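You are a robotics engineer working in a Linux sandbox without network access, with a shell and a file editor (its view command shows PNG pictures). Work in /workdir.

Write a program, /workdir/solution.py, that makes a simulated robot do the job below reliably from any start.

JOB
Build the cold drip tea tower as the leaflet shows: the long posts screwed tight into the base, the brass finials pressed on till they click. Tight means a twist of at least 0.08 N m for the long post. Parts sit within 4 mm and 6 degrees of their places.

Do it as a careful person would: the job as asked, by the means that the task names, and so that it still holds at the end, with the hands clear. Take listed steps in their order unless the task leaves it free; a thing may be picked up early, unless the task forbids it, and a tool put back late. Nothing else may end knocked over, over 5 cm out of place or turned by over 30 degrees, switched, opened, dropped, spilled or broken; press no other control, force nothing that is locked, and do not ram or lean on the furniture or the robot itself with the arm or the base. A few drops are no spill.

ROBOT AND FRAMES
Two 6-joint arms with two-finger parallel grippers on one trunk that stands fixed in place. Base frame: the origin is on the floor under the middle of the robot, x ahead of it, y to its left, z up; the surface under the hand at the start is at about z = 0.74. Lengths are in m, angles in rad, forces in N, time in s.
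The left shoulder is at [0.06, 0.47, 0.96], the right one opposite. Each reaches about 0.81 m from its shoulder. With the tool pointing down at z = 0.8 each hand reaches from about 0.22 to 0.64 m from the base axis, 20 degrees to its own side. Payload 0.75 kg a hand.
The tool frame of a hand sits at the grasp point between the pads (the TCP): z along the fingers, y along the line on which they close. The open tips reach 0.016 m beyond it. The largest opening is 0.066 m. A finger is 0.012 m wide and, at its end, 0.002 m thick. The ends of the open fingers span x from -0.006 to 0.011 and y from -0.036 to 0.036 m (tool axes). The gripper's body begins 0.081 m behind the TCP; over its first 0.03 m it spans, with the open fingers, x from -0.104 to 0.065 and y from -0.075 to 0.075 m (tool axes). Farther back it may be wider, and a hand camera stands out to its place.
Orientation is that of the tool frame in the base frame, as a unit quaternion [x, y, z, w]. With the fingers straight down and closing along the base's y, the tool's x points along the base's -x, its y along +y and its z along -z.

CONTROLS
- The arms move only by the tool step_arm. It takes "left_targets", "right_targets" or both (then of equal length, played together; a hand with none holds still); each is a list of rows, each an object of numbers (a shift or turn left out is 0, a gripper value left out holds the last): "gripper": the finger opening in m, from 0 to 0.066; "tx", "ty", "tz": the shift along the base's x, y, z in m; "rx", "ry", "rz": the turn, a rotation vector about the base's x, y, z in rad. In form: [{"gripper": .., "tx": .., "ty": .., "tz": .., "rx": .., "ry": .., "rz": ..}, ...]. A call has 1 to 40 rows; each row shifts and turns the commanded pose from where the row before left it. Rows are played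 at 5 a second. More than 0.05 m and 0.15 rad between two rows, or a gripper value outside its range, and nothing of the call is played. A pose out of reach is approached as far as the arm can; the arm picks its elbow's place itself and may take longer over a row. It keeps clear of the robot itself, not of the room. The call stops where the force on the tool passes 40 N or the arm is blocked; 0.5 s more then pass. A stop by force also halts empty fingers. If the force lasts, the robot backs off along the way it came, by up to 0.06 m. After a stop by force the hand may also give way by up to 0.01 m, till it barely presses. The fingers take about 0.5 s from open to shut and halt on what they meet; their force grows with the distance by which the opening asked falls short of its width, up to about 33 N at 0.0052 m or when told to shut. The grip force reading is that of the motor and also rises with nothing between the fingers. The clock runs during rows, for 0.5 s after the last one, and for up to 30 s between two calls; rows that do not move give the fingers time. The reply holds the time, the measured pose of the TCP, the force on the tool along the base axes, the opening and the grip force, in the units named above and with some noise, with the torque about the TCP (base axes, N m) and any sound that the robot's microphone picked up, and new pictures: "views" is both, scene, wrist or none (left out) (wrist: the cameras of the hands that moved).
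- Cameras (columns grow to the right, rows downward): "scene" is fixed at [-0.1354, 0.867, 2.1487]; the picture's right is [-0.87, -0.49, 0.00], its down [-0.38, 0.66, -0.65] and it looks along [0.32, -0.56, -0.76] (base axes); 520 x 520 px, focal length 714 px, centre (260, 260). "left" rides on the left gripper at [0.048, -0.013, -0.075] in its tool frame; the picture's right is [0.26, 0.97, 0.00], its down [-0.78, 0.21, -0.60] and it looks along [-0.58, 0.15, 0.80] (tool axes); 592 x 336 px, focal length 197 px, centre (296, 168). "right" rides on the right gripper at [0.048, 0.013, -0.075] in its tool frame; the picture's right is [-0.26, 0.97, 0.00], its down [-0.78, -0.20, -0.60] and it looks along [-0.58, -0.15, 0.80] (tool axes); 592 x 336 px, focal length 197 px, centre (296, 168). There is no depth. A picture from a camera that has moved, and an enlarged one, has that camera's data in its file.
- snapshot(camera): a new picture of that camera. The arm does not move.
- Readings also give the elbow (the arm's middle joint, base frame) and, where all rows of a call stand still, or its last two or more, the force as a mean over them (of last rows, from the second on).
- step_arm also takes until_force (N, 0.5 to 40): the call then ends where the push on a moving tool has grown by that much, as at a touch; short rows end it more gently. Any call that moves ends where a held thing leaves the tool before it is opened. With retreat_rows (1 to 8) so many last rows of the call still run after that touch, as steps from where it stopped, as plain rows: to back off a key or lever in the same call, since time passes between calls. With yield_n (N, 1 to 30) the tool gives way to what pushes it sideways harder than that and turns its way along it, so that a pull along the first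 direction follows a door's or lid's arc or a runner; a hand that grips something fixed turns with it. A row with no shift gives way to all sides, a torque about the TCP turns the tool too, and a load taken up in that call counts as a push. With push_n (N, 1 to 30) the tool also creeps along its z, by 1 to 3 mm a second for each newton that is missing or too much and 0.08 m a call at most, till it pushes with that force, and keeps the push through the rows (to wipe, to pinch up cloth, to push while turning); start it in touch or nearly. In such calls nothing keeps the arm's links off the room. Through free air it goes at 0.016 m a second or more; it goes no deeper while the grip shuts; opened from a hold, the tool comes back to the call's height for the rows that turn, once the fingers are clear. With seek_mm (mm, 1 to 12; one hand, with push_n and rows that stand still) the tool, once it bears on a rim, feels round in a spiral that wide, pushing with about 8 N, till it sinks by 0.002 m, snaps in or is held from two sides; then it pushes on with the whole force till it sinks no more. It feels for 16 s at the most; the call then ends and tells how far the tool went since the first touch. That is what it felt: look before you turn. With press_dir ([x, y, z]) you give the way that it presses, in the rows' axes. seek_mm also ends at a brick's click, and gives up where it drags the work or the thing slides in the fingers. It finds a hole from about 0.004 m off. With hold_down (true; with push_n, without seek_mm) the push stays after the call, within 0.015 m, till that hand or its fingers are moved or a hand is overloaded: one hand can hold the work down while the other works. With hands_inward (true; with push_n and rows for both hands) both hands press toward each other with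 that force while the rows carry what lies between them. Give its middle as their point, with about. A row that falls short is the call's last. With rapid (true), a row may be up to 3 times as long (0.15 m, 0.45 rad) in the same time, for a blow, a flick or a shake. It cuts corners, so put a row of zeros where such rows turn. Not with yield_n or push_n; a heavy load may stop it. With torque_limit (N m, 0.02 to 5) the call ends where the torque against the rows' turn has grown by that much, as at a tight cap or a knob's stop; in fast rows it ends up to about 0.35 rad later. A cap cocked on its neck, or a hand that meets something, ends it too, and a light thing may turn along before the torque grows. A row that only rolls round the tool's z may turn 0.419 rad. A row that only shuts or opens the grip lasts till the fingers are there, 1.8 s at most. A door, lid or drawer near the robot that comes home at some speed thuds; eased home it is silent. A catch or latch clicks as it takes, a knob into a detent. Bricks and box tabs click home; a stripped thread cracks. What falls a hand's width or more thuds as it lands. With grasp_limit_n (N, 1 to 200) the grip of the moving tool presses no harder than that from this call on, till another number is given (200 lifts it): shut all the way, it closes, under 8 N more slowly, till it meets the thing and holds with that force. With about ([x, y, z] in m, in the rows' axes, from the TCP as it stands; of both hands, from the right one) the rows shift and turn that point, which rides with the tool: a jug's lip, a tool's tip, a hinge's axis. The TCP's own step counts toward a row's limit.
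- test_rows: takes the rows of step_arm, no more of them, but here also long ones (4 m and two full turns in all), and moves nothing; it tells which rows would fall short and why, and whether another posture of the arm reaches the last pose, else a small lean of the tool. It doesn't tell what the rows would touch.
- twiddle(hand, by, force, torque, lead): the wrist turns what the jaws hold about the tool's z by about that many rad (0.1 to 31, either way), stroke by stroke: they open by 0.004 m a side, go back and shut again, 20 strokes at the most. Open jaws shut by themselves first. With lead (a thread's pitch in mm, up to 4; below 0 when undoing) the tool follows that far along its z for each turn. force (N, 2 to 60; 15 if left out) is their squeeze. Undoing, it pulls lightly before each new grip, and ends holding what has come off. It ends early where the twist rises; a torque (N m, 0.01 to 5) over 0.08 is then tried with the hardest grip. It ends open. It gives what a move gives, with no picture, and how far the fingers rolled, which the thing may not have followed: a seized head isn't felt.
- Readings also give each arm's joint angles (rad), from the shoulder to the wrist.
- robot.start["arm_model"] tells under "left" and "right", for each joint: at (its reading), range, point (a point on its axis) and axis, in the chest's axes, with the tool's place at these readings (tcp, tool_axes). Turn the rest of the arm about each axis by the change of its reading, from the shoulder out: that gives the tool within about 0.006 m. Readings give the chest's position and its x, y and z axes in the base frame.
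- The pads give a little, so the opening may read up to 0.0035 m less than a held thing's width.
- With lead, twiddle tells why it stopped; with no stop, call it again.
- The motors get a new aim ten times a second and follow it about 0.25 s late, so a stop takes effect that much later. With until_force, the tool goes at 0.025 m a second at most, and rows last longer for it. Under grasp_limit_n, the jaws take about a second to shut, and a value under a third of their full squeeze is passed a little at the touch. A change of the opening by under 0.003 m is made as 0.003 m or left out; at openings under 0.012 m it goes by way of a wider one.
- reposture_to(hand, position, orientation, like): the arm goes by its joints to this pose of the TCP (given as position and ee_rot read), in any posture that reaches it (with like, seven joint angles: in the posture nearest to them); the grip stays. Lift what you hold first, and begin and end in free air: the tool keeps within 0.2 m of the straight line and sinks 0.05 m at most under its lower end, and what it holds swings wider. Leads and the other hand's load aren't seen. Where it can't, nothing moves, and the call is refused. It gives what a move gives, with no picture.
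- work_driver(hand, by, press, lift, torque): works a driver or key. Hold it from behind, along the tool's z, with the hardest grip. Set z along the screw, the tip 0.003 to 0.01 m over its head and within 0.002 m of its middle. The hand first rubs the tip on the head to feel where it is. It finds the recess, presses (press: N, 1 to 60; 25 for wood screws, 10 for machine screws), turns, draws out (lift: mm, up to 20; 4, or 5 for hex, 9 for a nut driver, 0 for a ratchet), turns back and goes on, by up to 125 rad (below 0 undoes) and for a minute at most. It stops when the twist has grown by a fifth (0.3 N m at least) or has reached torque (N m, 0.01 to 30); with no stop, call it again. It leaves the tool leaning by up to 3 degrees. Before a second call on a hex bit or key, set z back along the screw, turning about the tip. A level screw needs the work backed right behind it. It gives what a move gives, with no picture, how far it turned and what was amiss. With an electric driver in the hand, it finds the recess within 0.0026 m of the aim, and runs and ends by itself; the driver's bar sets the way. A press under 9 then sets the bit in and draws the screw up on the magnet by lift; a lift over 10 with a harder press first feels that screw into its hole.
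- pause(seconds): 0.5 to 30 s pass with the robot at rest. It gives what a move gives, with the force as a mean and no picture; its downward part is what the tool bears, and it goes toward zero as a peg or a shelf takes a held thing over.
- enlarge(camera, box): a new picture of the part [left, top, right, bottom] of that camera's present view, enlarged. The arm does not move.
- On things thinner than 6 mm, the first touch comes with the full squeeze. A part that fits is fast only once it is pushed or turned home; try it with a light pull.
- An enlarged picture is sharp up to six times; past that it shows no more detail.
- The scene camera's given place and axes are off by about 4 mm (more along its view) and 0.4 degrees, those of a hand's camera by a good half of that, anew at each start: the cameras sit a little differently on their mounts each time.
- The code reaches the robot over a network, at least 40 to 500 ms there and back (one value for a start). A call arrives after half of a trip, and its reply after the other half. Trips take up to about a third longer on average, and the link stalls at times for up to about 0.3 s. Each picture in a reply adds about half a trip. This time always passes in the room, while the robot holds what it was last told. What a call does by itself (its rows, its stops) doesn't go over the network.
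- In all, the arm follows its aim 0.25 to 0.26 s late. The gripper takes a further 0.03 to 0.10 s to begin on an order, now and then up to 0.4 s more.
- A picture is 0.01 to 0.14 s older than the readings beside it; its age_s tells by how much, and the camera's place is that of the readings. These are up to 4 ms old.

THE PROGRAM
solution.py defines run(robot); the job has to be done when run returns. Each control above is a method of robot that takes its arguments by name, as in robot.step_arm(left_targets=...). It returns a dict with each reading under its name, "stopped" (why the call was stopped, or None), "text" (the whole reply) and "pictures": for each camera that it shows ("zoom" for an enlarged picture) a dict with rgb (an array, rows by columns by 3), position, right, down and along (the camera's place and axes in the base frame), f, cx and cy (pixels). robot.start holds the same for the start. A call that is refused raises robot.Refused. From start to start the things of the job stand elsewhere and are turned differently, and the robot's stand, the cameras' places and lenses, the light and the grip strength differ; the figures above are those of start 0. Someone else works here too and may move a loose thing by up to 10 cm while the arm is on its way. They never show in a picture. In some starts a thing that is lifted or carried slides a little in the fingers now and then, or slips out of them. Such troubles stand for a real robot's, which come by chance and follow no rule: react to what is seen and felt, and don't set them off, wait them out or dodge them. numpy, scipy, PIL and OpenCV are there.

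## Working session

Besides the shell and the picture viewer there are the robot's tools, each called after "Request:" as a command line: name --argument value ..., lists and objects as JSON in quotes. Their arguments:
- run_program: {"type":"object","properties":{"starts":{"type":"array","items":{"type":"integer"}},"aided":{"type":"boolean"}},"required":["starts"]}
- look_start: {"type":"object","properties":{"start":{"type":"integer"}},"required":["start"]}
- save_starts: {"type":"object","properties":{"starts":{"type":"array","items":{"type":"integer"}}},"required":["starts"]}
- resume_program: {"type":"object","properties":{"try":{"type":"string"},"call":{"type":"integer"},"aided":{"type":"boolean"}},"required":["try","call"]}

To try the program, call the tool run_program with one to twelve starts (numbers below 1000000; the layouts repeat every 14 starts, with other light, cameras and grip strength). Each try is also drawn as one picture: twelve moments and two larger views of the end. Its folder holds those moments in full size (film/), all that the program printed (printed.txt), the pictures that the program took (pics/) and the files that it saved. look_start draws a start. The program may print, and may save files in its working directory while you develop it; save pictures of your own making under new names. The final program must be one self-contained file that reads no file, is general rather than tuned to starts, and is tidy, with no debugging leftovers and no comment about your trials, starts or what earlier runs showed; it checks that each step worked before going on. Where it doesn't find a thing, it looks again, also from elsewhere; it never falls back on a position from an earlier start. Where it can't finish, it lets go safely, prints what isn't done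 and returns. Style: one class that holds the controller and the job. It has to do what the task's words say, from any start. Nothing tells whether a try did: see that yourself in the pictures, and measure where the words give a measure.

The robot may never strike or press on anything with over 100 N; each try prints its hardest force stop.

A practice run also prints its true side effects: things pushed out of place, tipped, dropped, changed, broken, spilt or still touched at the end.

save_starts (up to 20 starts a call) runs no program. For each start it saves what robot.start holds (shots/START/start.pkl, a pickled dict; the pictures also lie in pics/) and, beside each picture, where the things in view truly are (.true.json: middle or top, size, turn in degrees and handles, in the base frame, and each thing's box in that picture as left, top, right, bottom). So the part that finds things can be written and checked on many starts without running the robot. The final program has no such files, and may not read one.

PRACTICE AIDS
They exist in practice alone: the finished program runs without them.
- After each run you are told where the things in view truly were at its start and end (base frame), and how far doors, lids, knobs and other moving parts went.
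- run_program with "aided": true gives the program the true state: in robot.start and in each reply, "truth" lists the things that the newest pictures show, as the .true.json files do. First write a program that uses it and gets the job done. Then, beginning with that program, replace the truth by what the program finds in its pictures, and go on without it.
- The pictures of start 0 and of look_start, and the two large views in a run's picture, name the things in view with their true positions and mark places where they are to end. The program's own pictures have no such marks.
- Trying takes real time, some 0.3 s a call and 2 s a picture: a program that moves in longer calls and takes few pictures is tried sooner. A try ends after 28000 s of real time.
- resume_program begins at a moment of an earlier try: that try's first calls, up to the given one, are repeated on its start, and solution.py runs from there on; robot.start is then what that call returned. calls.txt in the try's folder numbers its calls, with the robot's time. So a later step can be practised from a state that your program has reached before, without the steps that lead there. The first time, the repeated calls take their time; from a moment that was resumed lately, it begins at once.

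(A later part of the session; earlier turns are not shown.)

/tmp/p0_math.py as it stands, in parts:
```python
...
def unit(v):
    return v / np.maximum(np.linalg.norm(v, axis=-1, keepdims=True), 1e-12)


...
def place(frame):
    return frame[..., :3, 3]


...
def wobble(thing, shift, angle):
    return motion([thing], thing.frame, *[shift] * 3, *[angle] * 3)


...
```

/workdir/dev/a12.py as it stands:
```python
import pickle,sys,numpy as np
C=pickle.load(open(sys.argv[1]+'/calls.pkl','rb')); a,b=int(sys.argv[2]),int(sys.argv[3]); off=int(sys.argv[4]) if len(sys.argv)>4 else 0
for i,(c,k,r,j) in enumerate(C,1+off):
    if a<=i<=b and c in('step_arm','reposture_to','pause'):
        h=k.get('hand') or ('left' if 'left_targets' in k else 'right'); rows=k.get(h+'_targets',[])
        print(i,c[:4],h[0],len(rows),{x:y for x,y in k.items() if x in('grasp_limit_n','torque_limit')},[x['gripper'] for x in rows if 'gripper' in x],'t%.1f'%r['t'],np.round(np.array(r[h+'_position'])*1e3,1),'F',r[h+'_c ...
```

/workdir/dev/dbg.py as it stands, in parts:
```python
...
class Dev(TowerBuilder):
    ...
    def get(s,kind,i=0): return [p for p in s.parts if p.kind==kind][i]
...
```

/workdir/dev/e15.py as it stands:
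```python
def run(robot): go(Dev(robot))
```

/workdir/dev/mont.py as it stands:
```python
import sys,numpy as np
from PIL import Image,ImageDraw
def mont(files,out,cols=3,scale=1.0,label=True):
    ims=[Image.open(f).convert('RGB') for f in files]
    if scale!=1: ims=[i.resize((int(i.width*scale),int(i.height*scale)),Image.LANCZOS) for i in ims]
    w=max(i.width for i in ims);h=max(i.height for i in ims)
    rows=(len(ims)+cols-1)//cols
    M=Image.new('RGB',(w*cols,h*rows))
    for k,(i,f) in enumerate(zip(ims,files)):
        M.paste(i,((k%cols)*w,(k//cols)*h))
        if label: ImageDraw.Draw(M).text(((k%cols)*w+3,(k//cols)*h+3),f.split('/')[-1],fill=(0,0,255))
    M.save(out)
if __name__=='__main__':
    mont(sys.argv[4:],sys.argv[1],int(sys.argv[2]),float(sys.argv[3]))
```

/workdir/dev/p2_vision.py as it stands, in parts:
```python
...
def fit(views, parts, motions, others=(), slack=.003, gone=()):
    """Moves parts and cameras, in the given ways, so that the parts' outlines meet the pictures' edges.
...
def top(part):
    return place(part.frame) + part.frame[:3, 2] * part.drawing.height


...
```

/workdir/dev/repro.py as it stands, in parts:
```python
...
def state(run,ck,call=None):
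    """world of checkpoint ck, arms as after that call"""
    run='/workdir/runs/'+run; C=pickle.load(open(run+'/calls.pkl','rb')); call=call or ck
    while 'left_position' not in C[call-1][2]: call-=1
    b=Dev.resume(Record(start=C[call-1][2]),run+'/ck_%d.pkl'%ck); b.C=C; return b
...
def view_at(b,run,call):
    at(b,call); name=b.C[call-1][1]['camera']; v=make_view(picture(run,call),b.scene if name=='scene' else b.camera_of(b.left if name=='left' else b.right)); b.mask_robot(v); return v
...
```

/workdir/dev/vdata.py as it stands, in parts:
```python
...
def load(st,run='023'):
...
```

View /tmp/m.png

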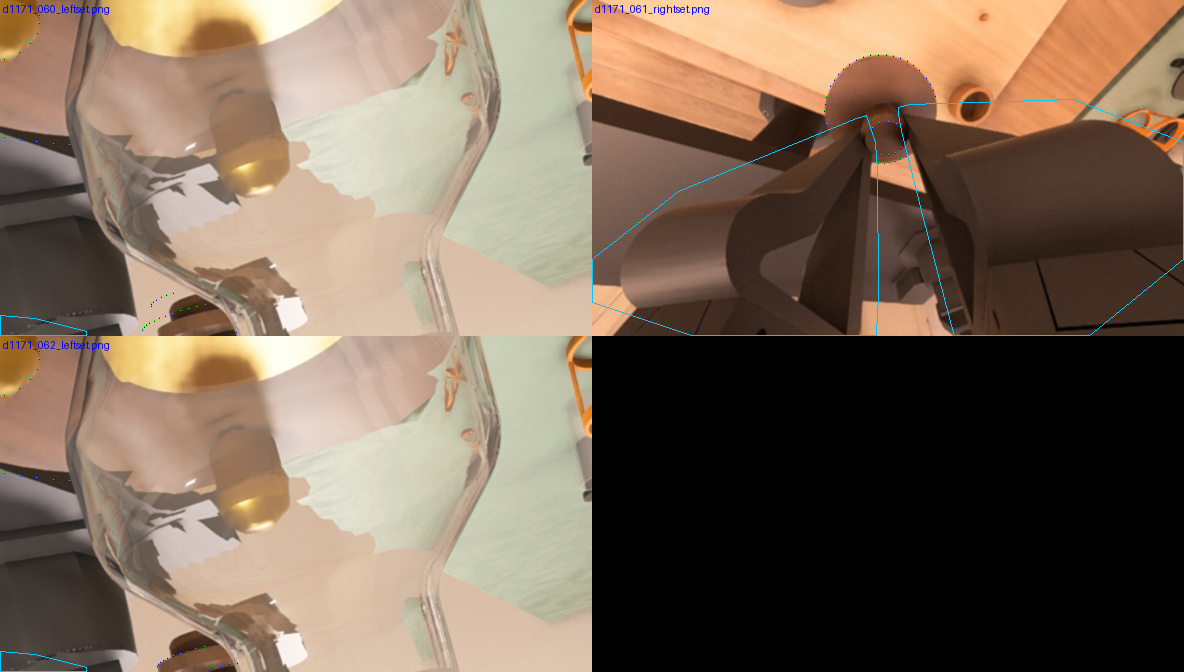

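```bash
cd /workdir; python3 - <<'E'
import pickle,subprocess
m=pickle.load(open('looks/029_start59/files.pkl','rb'))
F=[v[:-4]+'png' for k,v in m.items() if 1090<=k<=1103]; print([k for k in m if 1090<=k<=1103])
subprocess.run(['python3','dev/mont.py','/tmp/m.png','2','0.9']+F[:6]+['runs/029_start59/d1124_058_rightaimlid.png','runs/029_start59/d1124_059_leftaimlid.png'])
E
python3 dev/a12.py runs/029_start59 1085 1101; grep -n "globe\|lid" runs/029_start59/log.txt | sed -n 12,28p | cut -c1-170
```

```text
[1093, 1094, 1096, 1097, 1099, 1100, 1102, 1103]
1085 step r 1 {'grasp_limit_n': 15} [0.0] t1965.3 [ 342.1 -260.6  780.1] F [-0.1, 0.8, 1.6] T [0.07, 0.03, 0.02] w 0.0183 15.9 
1086 step r 8 {} [] t1967.7 [ 343.4 -257.4  827.1] F [0.2, 1.0, -2.2] T [0.07, -0.05, 0.01] w 0.0183 16.0 
1087 step l 20 {} [] t1972.4 [ 250.6  508.3 1135. ] F [1.5, -0.3, 1.6] T [0.03, -0.03, 0.06] w 0.066 0.0 
1088 repo l 0 {} [] t1973.4 [ 251.9  508.6 1133.8] F [0.7, -0.4, -0.8] T [-0.01, 0.05, 0.01] w 0.066 0.0 
1089 step r 36 {} [] t1981.6 [ 4.7480e+02 -4.0000e-01  1.1353e+03] F [-2.1, -1.9, -1.0] T [-0.02, 0.02, -0.05] w 0.0183 15.5 
1090 repo r 0 {} [] t1982.6 [4.7530e+02 1.1000e+00 1.1322e+03] F [1.3, 1.0, -0.8] T [0.02, -0.05, -0.06] w 0.0183 16.1 
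1091 step l 31 {} [] t1989.7 [ 521.9  137.5 1126.6] F [-6.4, 2.1, -1.8] T [0.05, 0.01, 0.02] w 0.066 0.0 
1092 repo l 0 {} [] t1990.6 [ 522.1  137.2 1128.5] F [-4.5, 1.2, -2.0] T [0.02, -0.04, -0.05] w 0.066 0.0 
1095 step r 3 {} [] t1992.9 [ 474.3    0.  1127.2] F [1.9, 2.7, 0.9] T [-0.01, -0.06, 0.0] w 0.0183 14.8 
1098 step r 3 {} [] t1995.3 [ 473.2   -0.  1120.7] F [3.9, 5.7, 2.5] T [-0.06, 0.02, 0.02] w 0.0183 15.8 
1101 step r 5 {} [] t1997.9 [ 468.   -21.7 1116. ] F [2.8, 4.3, 0.7] T [-0.03, 0.01, 0.02] w 0.0183 14.9 
28:   102 t267 lid 67 0.84 [ 0.3 -0.4  0.5  2.2 -1.3  2.4] F [-3.9 -4.4  1. ] w35.0
335:== plan globe : globe [ 425.7 -210.2  749.5] right cost 2.6 tilt 1.05>1.05 cpu 0.5 t1887 final
336:   1046 t1898 globe 90 0.89 [-2.5 -0.1 -0.4  0.1  2.3 -0. ] F [ 1.  -0.1 -1.2] w65.8
337:   1048 t1900 globe 90 0.99 [-0.  -0.3  0.2 -0.5  1.1  0.4] F [1.1 0.  0. ] w65.8
338:   1050 t1904 globe 90 0.99 [ 0.3  0.6  0.4 10.4  7.   1.9] F [0.1 0.2 1.3] w65.8
339:   1060 t1928 globe 135 0.94 [  0.8   1.7 -43.8  13.6  -1.9   0. ] F [-0.6 -0.7 -3.2] w46.6
340:   1063 t1931 globe 96 0.81 [ -5.1   4.  -10.5  26.   23.5  -0. ] F [ 3.8  3.6 -1.1] w46.6
341:   1066 t1934 globe 102 0.89 [-0.4  1.1 -6.4  7.7 -4.9  0. ] F [ 3.6  3.1 -0.9] w46.6
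342:   1067 t1937 globe 102 0.89 [4.6] F [ 0.   0.2 -0.4] w46.6
343:   1068 t1938 globe 102 0.89 [1.2] F [0.5 0.  2.5] w46.6
344:   1072 t1942 globe 171 0.96 [-1.7  0.8 -0.8  2.4 18.8 -0. ] F [3.2 2.5 1.2] w65.6
345:   truth  globe [([0.48, 0.008, 1.025], 156.0, 0, [0.962, 1.088])] est mid [ 484.     7.  1025.8] z0 962.8 lean [-18.8   2.4]
347:CKPT 1074 globe True cpu 155 wall 2274 mem 340 t 1941.9
348:== plan lid : lid [ 350.  -264.3  750. ] right cost 3.3 tilt 0.80>0.80 cpu 0.4 t1942 final
349:   1080 t1958 lid 74 0.91 [-0.  -0.5  1.3 -1.9 -0.9 -0. ] F [-0.2 -1.  -2.3] w35.0
350:   1082 t1960 lid 70 0.91 [ 0.1 -0.  -0.  -0.8  0.1 -0.2] F [0.4 0.4 0.2] w35.0
351:   1084 t1963 lid 70 0.91 [ -0.1  -0.8  -0.1 -14.2  -2.1  -5.9] F [-0.1  0.3  1.4] w35.0
```

View /tmp/m.png

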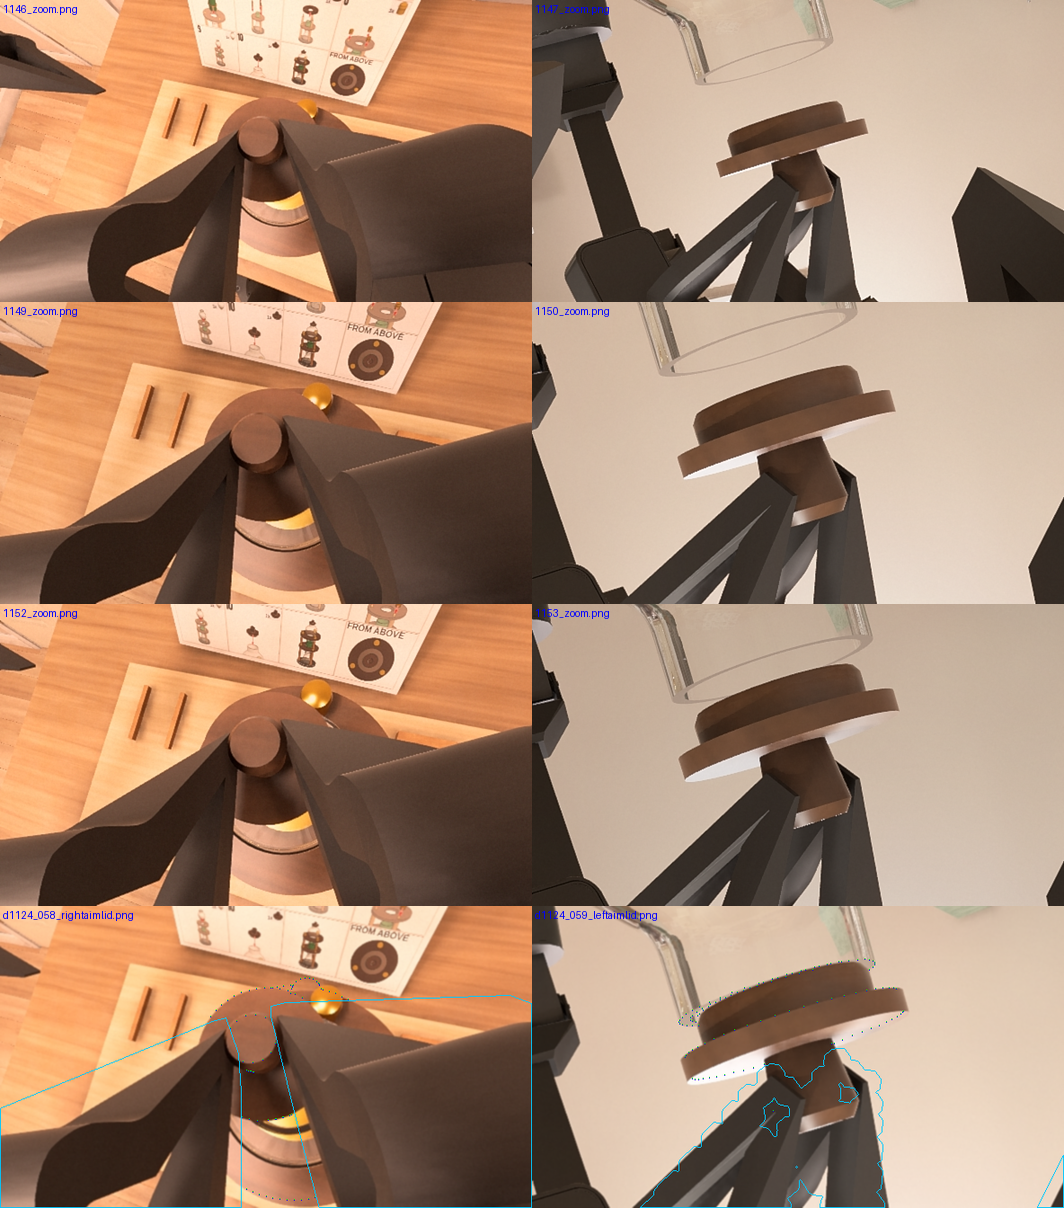

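```bash
cd /workdir/dev; cat > t_r5.py <<'E'
exec(open('/workdir/dev/repro.py').read())
import re
out=[]
for R in sorted(glob.glob('/workdir/runs/02[89]_*')):
    run=R.split('/')[-1]
    if not os.path.exists(R+'/log.txt'): continue
    m=pickle.load(open('/workdir/looks/%s/files.pkl'%run,'rb'))
    for ck,kind in re.findall(r'CKPT (\d+) (flask|glass|globe|lid) True',open(R+'/log.txt').read()):
        ck=int(ck); b=state(run,ck); ks=[k for k in m if k<=ck-2 and b.C[k-1][0]=='enlarge'][-2:]
        p=b.get(kind if kind!='lid' else 'globe')
        for k in ks:
            v=view_at(b,run,k)
            if v.camera is b.scene: continue
            d=Record(**vars(p.drawing)); d.rims=d.rims[(d.rims[:,2]>d.height-.001)]; d.walls=d.walls[:0]
            q=Record(**{**vars(p),'drawing':d})
            fit([v],[q],[wobble(v.camera,.002,.005)],[o for o in b.parts if o is not p],.004)
            el=np.arcsin(unit(place(v.camera.frame)-top(p))[2])
            if q.seen>10 and kind!='lid': out.append((el,kind,q.seen,q.match,run[-2:],k))
for o in sorted(out):
    if o[0]<.62: print('%.2f %s %d %.2f %s %d'%o,end=' | ')
E
python3 t_r5.py
```

```text
0.10 flask 26 0.58 56 514 | 0.17 flask 28 0.82 48 599 | 0.17 flask 59 0.92 63 763 | 0.18 flask 23 0.96 48 586 | 0.19 flask 53 0.75 44 773 | 0.20 flask 51 0.71 52 500 | 0.20 flask 50 0.72 66 521 | 0.20 globe 61 0.69 43 1028 | 0.20 globe 14 1.00 52 875 | 0.22 flask 49 0.92 46 554 | 0.22 glass 103 0.70 61 818 | 0.25 flask 68 0.94 64 714 | 0.26 flask 70 0.89 53 646 | 0.28 flask 38 0.87 54 593 | 0.28 glass 93 1.00 52 571 | 0.31 flask 90 0.71 59 710 | 0.31 glass 103 0.99 51 673 | 0.32 globe 84 0.56 56 906 | 0.32 glass 103 0.97 43 682 | 0.32 globe 90 1.00 51 1169 | 0.33 glass 93 0.98 54 662 | 0.33 glass 103 0.86 54 661 | 0.33 glass 103 0.99 64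 786 | 0.35 glass 103 0.70 46 630 | 0.35 flask 71 0.76 67 901 | 0.36 glass 103 1.00 59 780 | 0.37 glass 103 0.99 59 781 | 0.37 glass 103 0.97 44 857 | 0.37 globe 90 1.00 46 958 | 0.38 glass 89 1.00 67 974 | 0.38 glass 103 0.99 66 594 | 0.39 glass 89 0.99 56 585 | 0.39 glass 101 0.99 53 718 | 0.40 glass 103 0.95 48 655 | 0.41 flask 56 0.73 61 635 | 0.42 glass 103 0.99 61 817 | 0.43 glass 87 1.00 51 674 | 0.43 glass 103 1.00 48 669 | 0.43 glass 103 1.00 46 629 | 0.43 glass 103 0.99 44 856 | 0.44 glass 103 0.99 48 654 | 0.44 glass 103 0.98 52 570 | 0.44 glass 103 0.97 56 584 | 0.44 glass 103 0.96 43 681 | 0.45 glass 88 0.99 63 835 | 0.46 glass 103 0.97 66 593 | 0.46 glass 103 0.86 48 670 | 0.48 globe 80 1.00 48 980 | 0.50 globe 90 1.00 56 905 | 0.50 globe 90 1.00 61 1129 | 0.50 globe 90 1.00 51 1168 | 0.52 globe 38 1.00 64 1115 | 0.52 globe 90 0.94 43 1027 | 0.52 globe 90 1.00 52 874 | 0.53 globe 90 1.00 46 957 | 0.53 globe 90 1.00 54 964 | 0.55 globe 90 1.00 59 1072 | 0.57 glass 103 1.00 64 787 | 0.58 globe 90 1.00 44 1159 | 
```

```bash
cd /workdir; awk '/SETBACK 753/{f=1} f' runs/029_start66/log.txt | cut -c1-150 | grep -v "^ *\(File\|~\|try\|self\|raise\|(\|super\|if \)" | head -62; python3 dev/mont.py /tmp/m.png 2 1 runs/029_start66/d0818_*set.png runs/029_start66/d0843_*set.png runs/029_start66/d0912_*set.png runs/029_start66/d0944_*set.png
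```

```text
!! SETBACK 753 t1446 finial the left arm was stopped in row 5 (left hand): the held thing left the tool; the commanded pose is now the measured one
!  search 769 t1475 ['finial']
   found finial (array([481. ,  70.6, 763.1]), array([   0.,    0., 1000.])) 776 t1502
== plan finial : finial [383.6 267.  749.1] left cost 1.4 tilt 0.96>0.96 cpu 9.6 t1502 final
   781 t1526 finial 38 0.84 [ 1.3 -0.7  1.   0.  -0.2  0. ] F [-1.3 -1.3  0.3] w65.9
   784 t1529 finial 38 0.79 [-0.2 -0.2 -0.4  0.4 -0.3  0. ] F [-0.6 -1.1 -0.1] w65.9
   786 t1533 finial 38 0.79 [-0.6 -0.1 -0.3  1.7 23.3 -1.7] F [ 1.4 -0.5  0.7] w37.1
   795 t1559 finial 38 0.84 [  0.4  -0.1 -20.   -0.5  -0.5   0. ] F [ 0.6 -1.5  0.1] w21.2
   798 t1561 finial 37 0.86 [ -0.3  -0.  -13.2  -4.5  -0.8   0. ] F [ 4.1 -5.3  0.1] w21.2
   801 t1563 finial 39 0.85 [ 0.7 -0.8 -1.4 -7.9 -4.8  0. ] F [ 3.8 -5.   0. ] w21.2
   802 t1566 finial 39 0.85 [2.2] F [ 4.  -6.1  0.8] w21.2
   803 t1567 finial 39 0.85 [2.] F [ 2.3 -4.5  1. ] w21.2
   804 t1568 finial 39 0.85 [ 6.  -0.2  1.  -0.5  9.9 -9.1  4.6] F [ 3.2 -4.3 10.3] w21.2
   805 t1570 finial 39 0.85 [ 11.   -0.8   3.4  -1.1  27.7 -10.7   0.8] F [ 2.9 -3.2 14.8] w21.2
  [806 step_arm] None ['heard: snap']
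   806 t1571 finial 39 0.85 [ 16.    0.7   4.2  -2.3  39.9 -12.4   0.3] F [-2.4  1.7 18.4] w21.2
   811 t1576 finial 79 0.84 [ 0.7 -0.3 -0.4 -3.6  2.6  0. ] F [ 4.3 -4.3  1. ] w37.4
   truth  finial [([0.499, -0.094, 1.011], 101.0, 0, [0.998, 1.024])] est mid [ 499.9  -90.  1011.4] z0 998.4 lean [-2.6 -3.6]
   truth  base [([0.433, -0.092, 0.761], -92.0, 0, [0.75, 0.772])] est mid [433.9 -88.4 761. ] z0 750.0 lean [-0.6  1.1]
CKPT 813 finial True cpu 158 wall 1882 mem 326 t 1575.6
== plan finial : finial [481.   70.6 750.1] left cost 0.8 tilt 0.48>0.48 cpu 2.4 t1576 final
   818 t1586 finial 32 0.44 [ 4.2  7.2  0.1 -0.1 -0.4  0. ] F [ 0.1 -0.6 -0.5] w65.9
!! SETBACK 818 t1586 finial the finial is not where it was
!  search 832 t1611 ['finial']
   found finial (array([480.9,  70.5, 763.1]), array([   0.,    0., 1000.])) 839 t1634
== plan finial : finial [480.9  70.5 750.1] left cost 2.4 tilt 0.48>0.48 cpu 2.4 t1634 final
   843 t1644 finial 20 0.40 [ 7.5 -2.5 -0.4 -0.4  0.1 -0. ] F [0.  0.3 0.6] w65.9
!! SETBACK 843 t1644 finial the finial is not where it was
!  search 858 t1671 ['finial']
   found finial (array([481. ,  70.5, 763.3]), array([   0.,    0., 1000.])) 865 t1693
== plan finial : finial [505.3  92.4 748.8] left cost 1.2 tilt 0.80>0.80 cpu 2.4 t1693 final
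   869 t1704 finial 41 0.83 [ 1.5 -1.6  1.3  0.2 -0.6 -0. ] F [-0.8 -0.9 -0.8] w65.9
   873 t1708 finial 39 0.85 [-0.   0.5  0.6 -0.  -0.4 -0. ] F [-0.2  0.1 -0.3] w65.9
   877 t1714 finial 39 0.85 [-0.5 -0.3  0.  -7.2 -3.5 -8.8] F [ 4.4 -1.8 -2.2] w37.1
   887 t1736 finial 32 0.88 [  2.2  -1.8 -27.6  -8.3   3.3   0. ] F [-2.3  1.8 -1.2] w21.2
   890 t1739 finial 33 0.91 [  0.3  -0.7 -16.2   1.3  14.7  -0. ] F [ 1.  -0.6  0.3] w21.2
   893 t1741 finial 32 0.91 [-0.6 -0.8 -9.7  2.9 11.8 -0. ] F [ 1.  -0.9  1.6] w21.2
   896 t1743 finial 33 0.88 [-0.7 -0.7 -4.6  0.9  4.8 -0. ] F [ 0.8 -0.6  1.1] w21.2
   897 t1746 finial 33 0.88 [4.5] F [ 0.3 -0.3  1.4] w21.2
   898 t1747 finial 33 0.88 [1.5] F [1.2 0.4 4.9] w21.2
   899 t1749 finial 33 0.88 [  6.    0.3   2.   -0.6  16.4 -16.5  -7.5] F [ 0.7 -1.9 11. ] w21.2
  [900 step_arm] None ['heard: snap']
   900 t1750 finial 33 0.88 [ 11.   -1.    3.8  -1.6  38.4 -38.7 -15.2] F [-0.5 -1.6 16.1] w21.2
   905 t1755 finial 85 0.81 [-0.4  0.9 -0.1 17.3 12.4 -0. ] F [ 3.1 -2.9  0.9] w37.4
   truth  finial [([0.402, -0.033, 1.011], 26.0, 0, [0.998, 1.024])] est mid [ 403.2  -30.3 1011.1] z0 998.1 lean [-12.4  17.3]
   truth  base [([0.433, -0.092, 0.761], -92.0, 0, [0.75, 0.772])] est mid [434.3 -88.7 761. ] z0 750.0 lean [-0.6  1.1]
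CKPT 907 finial True cpu 172 wall 2007 mem 326 t 1754.6
== plan finial : finial [481.   70.5 750.3] left cost 1.2 tilt 0.88>0.88 cpu 0.7 t1755 final
   912 t1763 finial 38 0.34 [-0.7  0.3  1.4 -0.  -0.1 -0. ] F [ 0.1  1.2 -1.1] w65.9
!! SETBACK 912 t1763 finial the finial is not where it was
!  search 926 t1788 ['finial']
   found finial (array([480.7,  70.1, 761.9]), array([   0.,    0., 1000.])) 938 t1818
== plan finial : finial [480.7  70.1 748.9] left cost 1.9 tilt 0.88>0.88 cpu 0.7 t1818 final
   944 t1839 finial 39 0.44 [ 7.8 -1.9 -2.7 -0.6  0.1 -0. ] F [0.8 0.8 0.6] w65.9
!! SETBACK 944 t1839 finial the finial is not where it was
!  search 958 t1861 ['finial']
   found finial (array([480.7,  70.9, 763.5]), array([   0.,    0., 1000.])) 964 t1882
== plan finial : finial [480.7  70.9 750.5] left cost 2.3 tilt 0.88>0.88 cpu 0.7 t1882 final
   968 t1892 finial 38 0.50 [ 1.  -4.7 -0.2 -0.  -0.4 -0. ] F [0.9 0.9 0.4] w65.9
!! SETBACK 968 t1892 finial the finial is not where it was
Traceback (most recent call last):
<run_path>.Setback: the finial is not where it was
```

View /tmp/m.png

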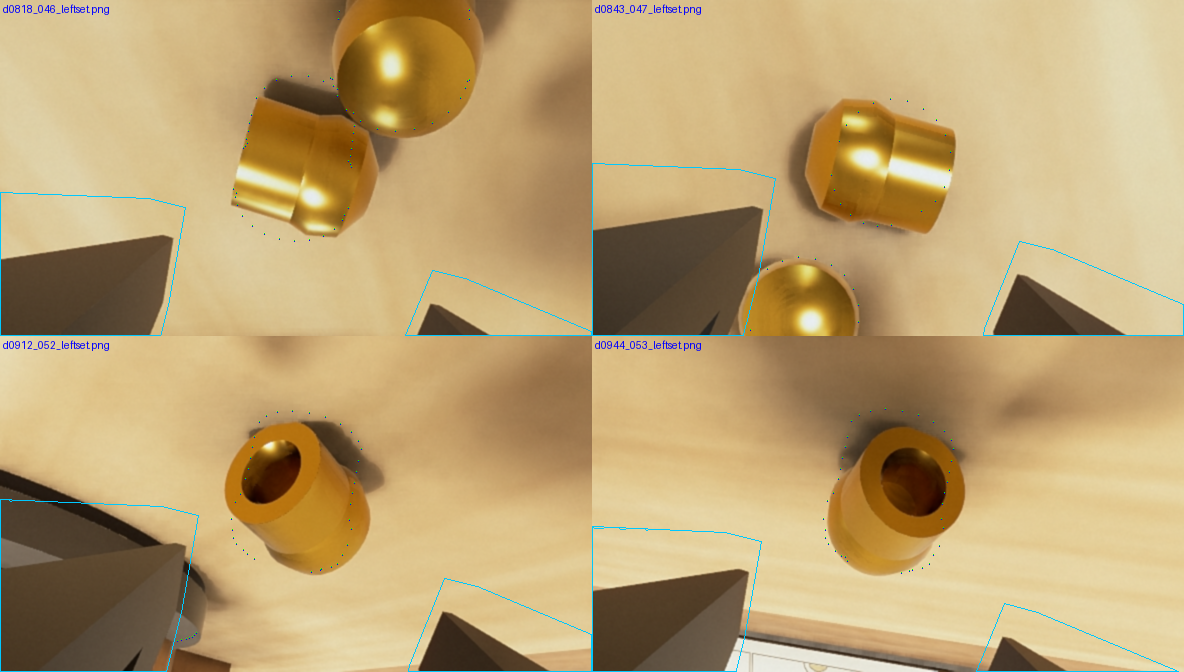

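```bash
cd /workdir; ls; wc -l dev/p*.py dev/dbg.py dev/e15.py; cat dev/mkp.sh; cat dev/e15.py; cat dev/ed.py
```

```text
dev
looks
pics
runs
shots
solution.py
start0
   269 dev/p0_math.py
   145 dev/p1_shapes.py
   338 dev/p2_vision.py
   184 dev/p3_ctl.py
   159 dev/p4_plan.py
   154 dev/p5_grasp.py
   365 dev/p6_carry.py
   120 dev/p7_job.py
   263 dev/p8_survey.py
    61 dev/pnp.py
   133 dev/dbg.py
     1 dev/e15.py
  2192 total
#!/bin/bash
cd /workdir/dev; cat p0_math.py p1_shapes.py p2_vision.py p3_ctl.py $(ls p[4-8]_*.py 2>/dev/null) dbg.py "$@" > ../solution.py; python3 -c "import ast;ast.parse(open('../solution.py').read())"
def run(robot): go(Dev(robot))
import glob
def _where(path,a):
    if path=='dbg.py': return '/workdir/dev/dbg.py'
    F=[f for f in sorted(glob.glob('/workdir/dev/p[0-8]_*.py')) if a in open(f).read()]; assert len(F)==1,(F,a); return F[0]
def sub(path,a,b,cnt=1):
    path=_where(path,a); s=open(path).read(); assert s.count(a)>=1,(path,a); open(path,'w').write(s.replace(a,b,cnt))
def cut(path,a,b,new):
    path=_where(path,a); s=open(path).read(); i=s.index(a); j=s.index(b,i) if b else len(s); open(path,'w').write(s[:i]+new+s[j:])
```

```bash
cd /workdir; cat dev/p8_survey.py
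```

```text
    # ------------------------------------------------------------ finding things

    def overview(self):
        """The scene camera's picture at twice its size."""
        width, height = self.optics["scene"].size // 2
        tiles = [[self.call("enlarge", camera="scene", box=[int(x), int(y), int(x + width), int(y + height)])["pictures"]["zoom"]
                  for x in (0, width)] for y in (0, height)]
        view = make_view({**tiles[0][0], "rgb": np.vstack([np.hstack([tile["rgb"] for tile in row]) for row in tiles])}, self.scene)
        self.mask_robot(view)
        return view

    def around(self, part):
        return [other for other in self.parts + self.fixtures if other is not part and other.frame is not None]

    def surface(self, points):
        """The points brought down onto the board or, beside it, onto the table."""
        beside = (np.abs(points - self.board)[..., :2] > BOARD[:2]).any(-1)
        return points * [1, 1, 0] + (self.board[2] - BOARD[2] * beside)[..., None] * UP

    def refine(self, views, part, tilt):
        """Fits a roughly placed part, which may tilt that far, to the views. Tells how well they bear it out."""
        views, others = best_views(views, part, 5), self.around(part)
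        cameras = [view.camera for view in views if view.camera is not self.scene]
        pivot, rise = pose(landmark(part)), .0001 if len(views) == 1 else .001
        memory, play = remember(cameras), [wobble(camera, camera.doubt, 2 * camera.doubt) for camera in cameras]
        if part.kind in ("base", "shelf"):
            fit(views, [part], [slide([part], pivot, .003, 0, rise)], others, slack=.004)
            self.find_holes(views, part, 1.05)
        for slack, rise in ((.006, .006), (.006, .0007), (.003, .0007)) if tilt else ((.004, rise),):
            fit(views, [part], [slide([part], pivot, .005, .03 + tilt, rise, tilt)] + play, others, slack)
            if tilt:
                points = undersides(part)
                part.frame = shifted(part.frame, max((self.surface(points) - points)[:, 2].max(), 0) * UP)
        recall(memory)
        return trust(part)

    def settle_on(self, views, part, frames):
        """Refines the part from each of these frames and keeps the best, rather upright than tilted. Returns its merit."""
        trials = [(frame, 0) for frame in frames if not lean(frame)] + [(frame, .1) for frame in frames if len(views) > 1]
        results = []
        for part.frame, tilt in trials:
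            merit = self.refine(views, part, tilt) - .8 * tilt
            clashes = any(overlap(part, other) for other in self.parts if not other.lost and other is not part)
            results.append((merit - clashes, part.frame))
        merit, part.frame = max(results, key=lambda result: result[0])
        return merit

    def tumble(self, views, part):
        """The frames, of all directions near the part's place, that the views bear out best."""
        views, others, size = best_views(views, part, 4), self.around(part), part.drawing
        centre, trials = landmark(part), []
        for tilt in np.linspace(0, np.pi, 11):
            for azimuth in np.linspace(0, 2 * np.pi, int(18 * np.sin(tilt)) + 1, endpoint=False):
                part.frame = resting(size, self.surface(centre), tilt, azimuth)
                part.frame = shifted(part.frame, (centre - landmark(part)) * [1, 1, 0])
                frames = shifted(part.frame, lattice(.003, .012, .012, .003))
                support = support_at(views, part, frames, .003, others)
                trials.append((support.max() + (not tilt), frames[support.argmax()]))
        return [frame for _, frame in sorted(trials, key=lambda trial: -trial[0])[:7]]

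    def grid(self, half):
        return self.surface(self.board + lattice(GRID, *half, 0))

    def whereabouts(self, kind, widely=False):
        """The spots where lost parts of that kind are sought: round where they were last, or all over the board."""
        spots, last = self.grid(FIELD + .2), [middle(part) for part in self.lost(kind) if part.frame is not None]
        keep = (np.abs(spots - self.board)[:, :2] < FIELD).all(1) & (widely or len(last) < len(self.lost(kind)))
        for spot in last:
            keep |= norm((spots - spot)[:, :2]) < .2
        return spots[keep]

    def candidates(self, kind, views, spots, tilt, count):
        """The likeliest of these spots for such a part that rests with that tilt."""
        probe = new_part(kind)
        size, others = probe.drawing, [other for other in self.around(probe) if not other.lost]
        for other in self.parts:
            if not other.lost:
                spots = spots[gap_to(other, spots + size.radius * UP, .5 * min(size.radius, size.height)) > 0]
        trials = [resting(size, spots + (0 if tilt else RAISED.get(kind, 0)) * UP, tilt, azimuth)
                  for azimuth in (np.arange(0, 2 * np.pi, 4 * GRID / size.height) if tilt else [0])]
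        support, found = np.array([scan(views, probe, frames, GRID, others) for frames in trials]), []
        for _ in range(count):
            trial, spot = np.unravel_index(support.argmax(), support.shape)
            support[:, norm(spots - spots[spot]) < 1.5 * size.radius] = 0
            found.append(new_part(kind, trials[trial][spot]))
        return found

    def lost(self, kind=None):
        return [part for part in self.parts if part.lost and kind in (None, part.kind)]

    def accept(self, views, probe, frames, leniency=0.0):
        """Takes the probe's place for a lost part of its kind, if the views bear it out."""
        if self.lost(probe.kind) and self.settle_on(views, probe, frames) > FOUND[probe.kind in GLASSWARE] - leniency:
            part = min(self.lost(probe.kind), key=lambda part: 1 if part.frame is None else norm(middle(part) - middle(probe)))
            part.frame, part.lost = probe.frame, False

    def find(self, kind, views, widely=False):
        """Searches the views for the lost parts of that kind, as they usually stand."""
        if self.lost(kind):
            probes = self.candidates(kind, views, self.whereabouts(kind, widely), 0, len(self.lost(kind)) + 3)
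            for probe in sorted(probes, key=lambda probe: -self.settle_on(views, Record(**vars(probe)), [probe.frame])):
                self.accept(views, probe, [probe.frame])

    def find_fallen(self, kind, views, widely, tried):
        """Searches the views for lost parts that lie in any way, and takes a close look at what may be one."""
        spots = self.whereabouts(kind, widely)
        probes = [probe for tilt in (0, FALLEN.get(kind, np.pi / 2)) for probe in self.candidates(kind, views, spots, tilt, 4)]
        merits = [self.settle_on(views, probe, [probe.frame] + self.tumble(views, probe)) for probe in probes]
        limit = len(tried) + 3
        for k in np.argsort(merits)[::-1]:
            probe = probes[k]
            if self.lost(kind) and merits[k] > .25 and len(tried) < limit and all(norm(middle(probe) - spot) > .02 for spot in tried):
                tried.append(middle(probe))
                close = self.inspect(probe)
                self.accept(close, probe, [probe.frame] + self.tumble(close, probe), leniency=.05)

    def inspect(self, part):
        """Close views of the part from several sides."""
        arm = min((arm for arm in self.arms if not arm.held), key=lambda arm: norm(arm.shoulder - middle(part)))
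        views = [self.close_up(self.scene, part)]
        for elevation, azimuth in ((1.2, None), (.6, 0), (.6, np.pi / 2)):
            if self.look_from(arm, middle(part), .2, elevation, azimuth, [self.other(arm).joints], room=.04):
                views.append(self.close_up(self.camera_of(arm), part))
        return views

    def search(self, views):
        """Looks over the table from more and more places, till no part is lost."""
        spots = [self.surface(middle(part)) for part in self.lost() if part.frame is not None]
        spots += [self.board + [x, y, 0] for x in (-.1, .12) for y in (-.38, -.19, 0, .19, .38)]
        tried = {kind: [] for kind in KIT}
        for looks in range(len(spots) + 1):
            for kind in KIT:
                if len(views) > 1:
                    self.find(kind, views, looks > 3)
                if self.lost(kind) and (looks % 4 == 2 or not spots):
                    self.find_fallen(kind, views, looks > 3, tried[kind])
            if not self.lost() or not spots:
                break
            spot = spots.pop(int(np.argmin([self.promise(spot, views) for spot in spots])))
            for arm in sorted(self.arms, key=lambda arm: norm(arm.shoulder - spot))[:1 + (abs(spot[1]) < .2)]:
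                if not arm.held and self.look_from(arm, spot, .28, 1.15, None, [self.other(arm).joints], room=.05):
                    views.append(self.shoot(self.camera_of(arm)))
        self.leaflet = max([self.leaflet] + [middle(part)[0] + part.drawing.radius + .01 - self.board[0]
                                             for part in self.parts if not part.lost])

    def check_scene(self):
        """Looks whether the loose parts are still in their places, and searches for those that are not."""
        view = self.shoot(self.scene, self.board, BOARD[1] + .03)
        for part in self.parts:
            if not part.seated and not part.lost:
                edges = outline(view, part, hiders(view, part, self.around(part)))
                if len(edges.points) > 30:
                    part.lost = support_at([view], part, shifted(part.frame, lattice(.002, .002, .002, 0)), .002, self.around(part)).max() < .15
        if self.lost():
            for arm in self.arms:
                self.park(arm, ASIDE)
                self.grip(arm, OPEN)
            self.search([self.overview()])

    def promise(self, spot, views):
        """Low for a spot near where a lost part was last, or one that no view shows from near."""
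        places = [middle(part) for part in self.lost() if part.frame is not None]
        if places:
            return norm(np.array(places) - spot).min()
        return sum(in_sight(view, spot) / norm(place(view.camera.frame) - spot) ** 2 for view in views)

    # ------------------------------------------------------------ calibrating

    def calibrate(self, views, parts, motions, slack, afresh=False):
        """Sharpens the arms' error models by fitting the parts' outlines to these views, or makes them afresh."""
        cameras = [view.camera for view in views if view.camera is not self.scene]
        arms = [arm for arm in self.arms if any(camera.arm is arm for camera in cameras)]
        doubts = [ARM_DOUBT if afresh else arm.doubt for arm in arms]
        errors = [[(camera, camera_slopes(arm, camera.joints) @ doubt) for camera in cameras if camera.arm is arm]
                  for arm, doubt in zip(arms, doubts)]
        for camera in cameras:
            camera.frame, camera.doubt = camera_frame(camera.arm, camera.joints), .0003
        gone = np.ravel([afresh * arm.errors / np.diag(ARM_DOUBT) for arm in arms])
        motions = errors + motions + [wobble(camera, .0005, .0015) for camera in cameras]
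        amounts, covariance = fit(views, parts, motions, self.parts, slack, gone)
        for k, (arm, doubt) in enumerate(zip(arms, doubts)):
            own = slice(k * len(ARM_DOUBT), (k + 1) * len(ARM_DOUBT))
            arm.errors, arm.doubt = arm.errors + doubt @ amounts[own], doubt @ np.linalg.cholesky(covariance[own, own])
        self.take_in(self.now)

    def adjust(self, views, slack):
        """Fits the arms, the scene camera and all found parts to each other."""
        parts = [part for part in self.parts if not part.lost]
        motions = [wobble(self.scene, .006, .008), slide(parts, self.base.frame, .01, .01, 0, 0)]
        motions += [slide([part], part.frame, .005, .03, .0002 if part is self.base else .002) for part in parts]
        self.calibrate(views, parts, motions, slack, afresh=True)
        self.board = place(self.base.frame) * [1, 1, 0] + self.board * UP

    def sight(self, view):
        """Takes one picture of a hand's camera into its arm's error model, if it shows the found parts."""
        camera, arm, parts = view.camera, view.camera.arm, [part for part in self.parts if not part.lost]
        before = arm.errors, arm.doubt
        guess = camera.frame = camera_frame(arm, camera.joints)
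        slopes = camera_slopes(arm, camera.joints) @ arm.doubt
        half = np.clip(2.5 * norm(slopes[3:]).max(), .03, .14)
        swivel([view], parts, half, half / 7)
        spread = slopes @ slopes.T + np.diag(np.repeat([.004, .01], 3)) ** 2
        arm.errors = arm.errors + arm.doubt @ slopes.T @ np.linalg.solve(spread, twist_between(guess, camera.frame))
        self.calibrate([view], parts, [wobble(camera, .001, .003)], .012)
        seen = sum(part.seen for part in parts)
        if seen > 60 and sum(part.seen * part.match for part in parts) > .5 * seen:
            return True
        arm.errors, arm.doubt = before
        return False

    def tour(self, arm):
        """Takes pictures of the board from high postures that bring out the arm's errors."""
        toward, views = np.arctan2(*(self.board - arm.shoulder)[1::-1]), []
        for reach, height, off, tilt, swing, roll in TOUR:
            azimuth = toward + arm.side * off
            spot = arm.shoulder * [1, 1, 0] + reach * heading(azimuth) + height * UP
            self.move(arm, [inverse(arm, pose(spot, tool_axes(azimuth + swing, tilt, roll)))])
            views.append(self.shoot(self.camera_of(arm)))
        self.move(arm, [PARKED * [arm.side, 1, 1, 1, 1, 1]])
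        return views

    def prepare(self):
        """Finds the base, calibrates the arms and the cameras, and finds all parts."""
        for arm in self.arms:
            self.resync(arm, arm.joints)
        for posture in (ASIDE, PARKED, ASIDE):
            for arm in self.arms:
                self.move(arm, np.array([PARKED, posture]) * [arm.side, 1, 1, 1, 1, 1])
            overview = self.overview()
            self.find("base", [overview])
            if not self.base.lost:
                break
        else:
            raise Setback("the base is not to be seen")
        self.board = place(self.base.frame) * [1, 1, 0] + self.board * UP
        self.find("shelf", [overview])
        self.register([overview] + [view for arm in self.arms for view in self.tour(arm)])

    def register(self, pictures):
        views = pictures[:1]
        for _ in range(2):
            views += [view for view in pictures if not any(view is known for known in views) and self.sight(view)]
            self.adjust(views, .008)
        if min(sum(view.camera.name == name for view in views) for name in HANDS) < 4:
            raise Setback("the hands' cameras do not make out the base")
        for part in self.parts[:3]:
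            if not part.lost:
                self.refine(views, part, 0)
        for kind in ("shelf", "short post", "long post"):
            self.find(kind, views)
        self.adjust(views, .004)
        for view in pictures[1:]:
            if not any(view is known for known in views):
                view.camera.frame = camera_frame(view.camera.arm, view.camera.joints)
        self.home = self.base.frame
        posts = [place(part.frame) for part in self.parts if part.kind == "long post" and not part.lost]
        self.fixtures = [new_part("rack", pose(self.surface(a + t * (b - a))))
                         for a in posts for b in posts if norm(a - b) < .08 for t in (-.25, .25)]
        self.search(pictures)
        cups = [cup for cup in self.candidates("cup", pictures, self.grid(BOARD[:2]), 0, 3) if self.refine(pictures, cup, 0) > .45]
        self.fixtures += cups or [new_part("cup", pose(self.surface(place(part.frame))))
                                  for part in self.parts if part.kind == "globe" and not part.lost]
```

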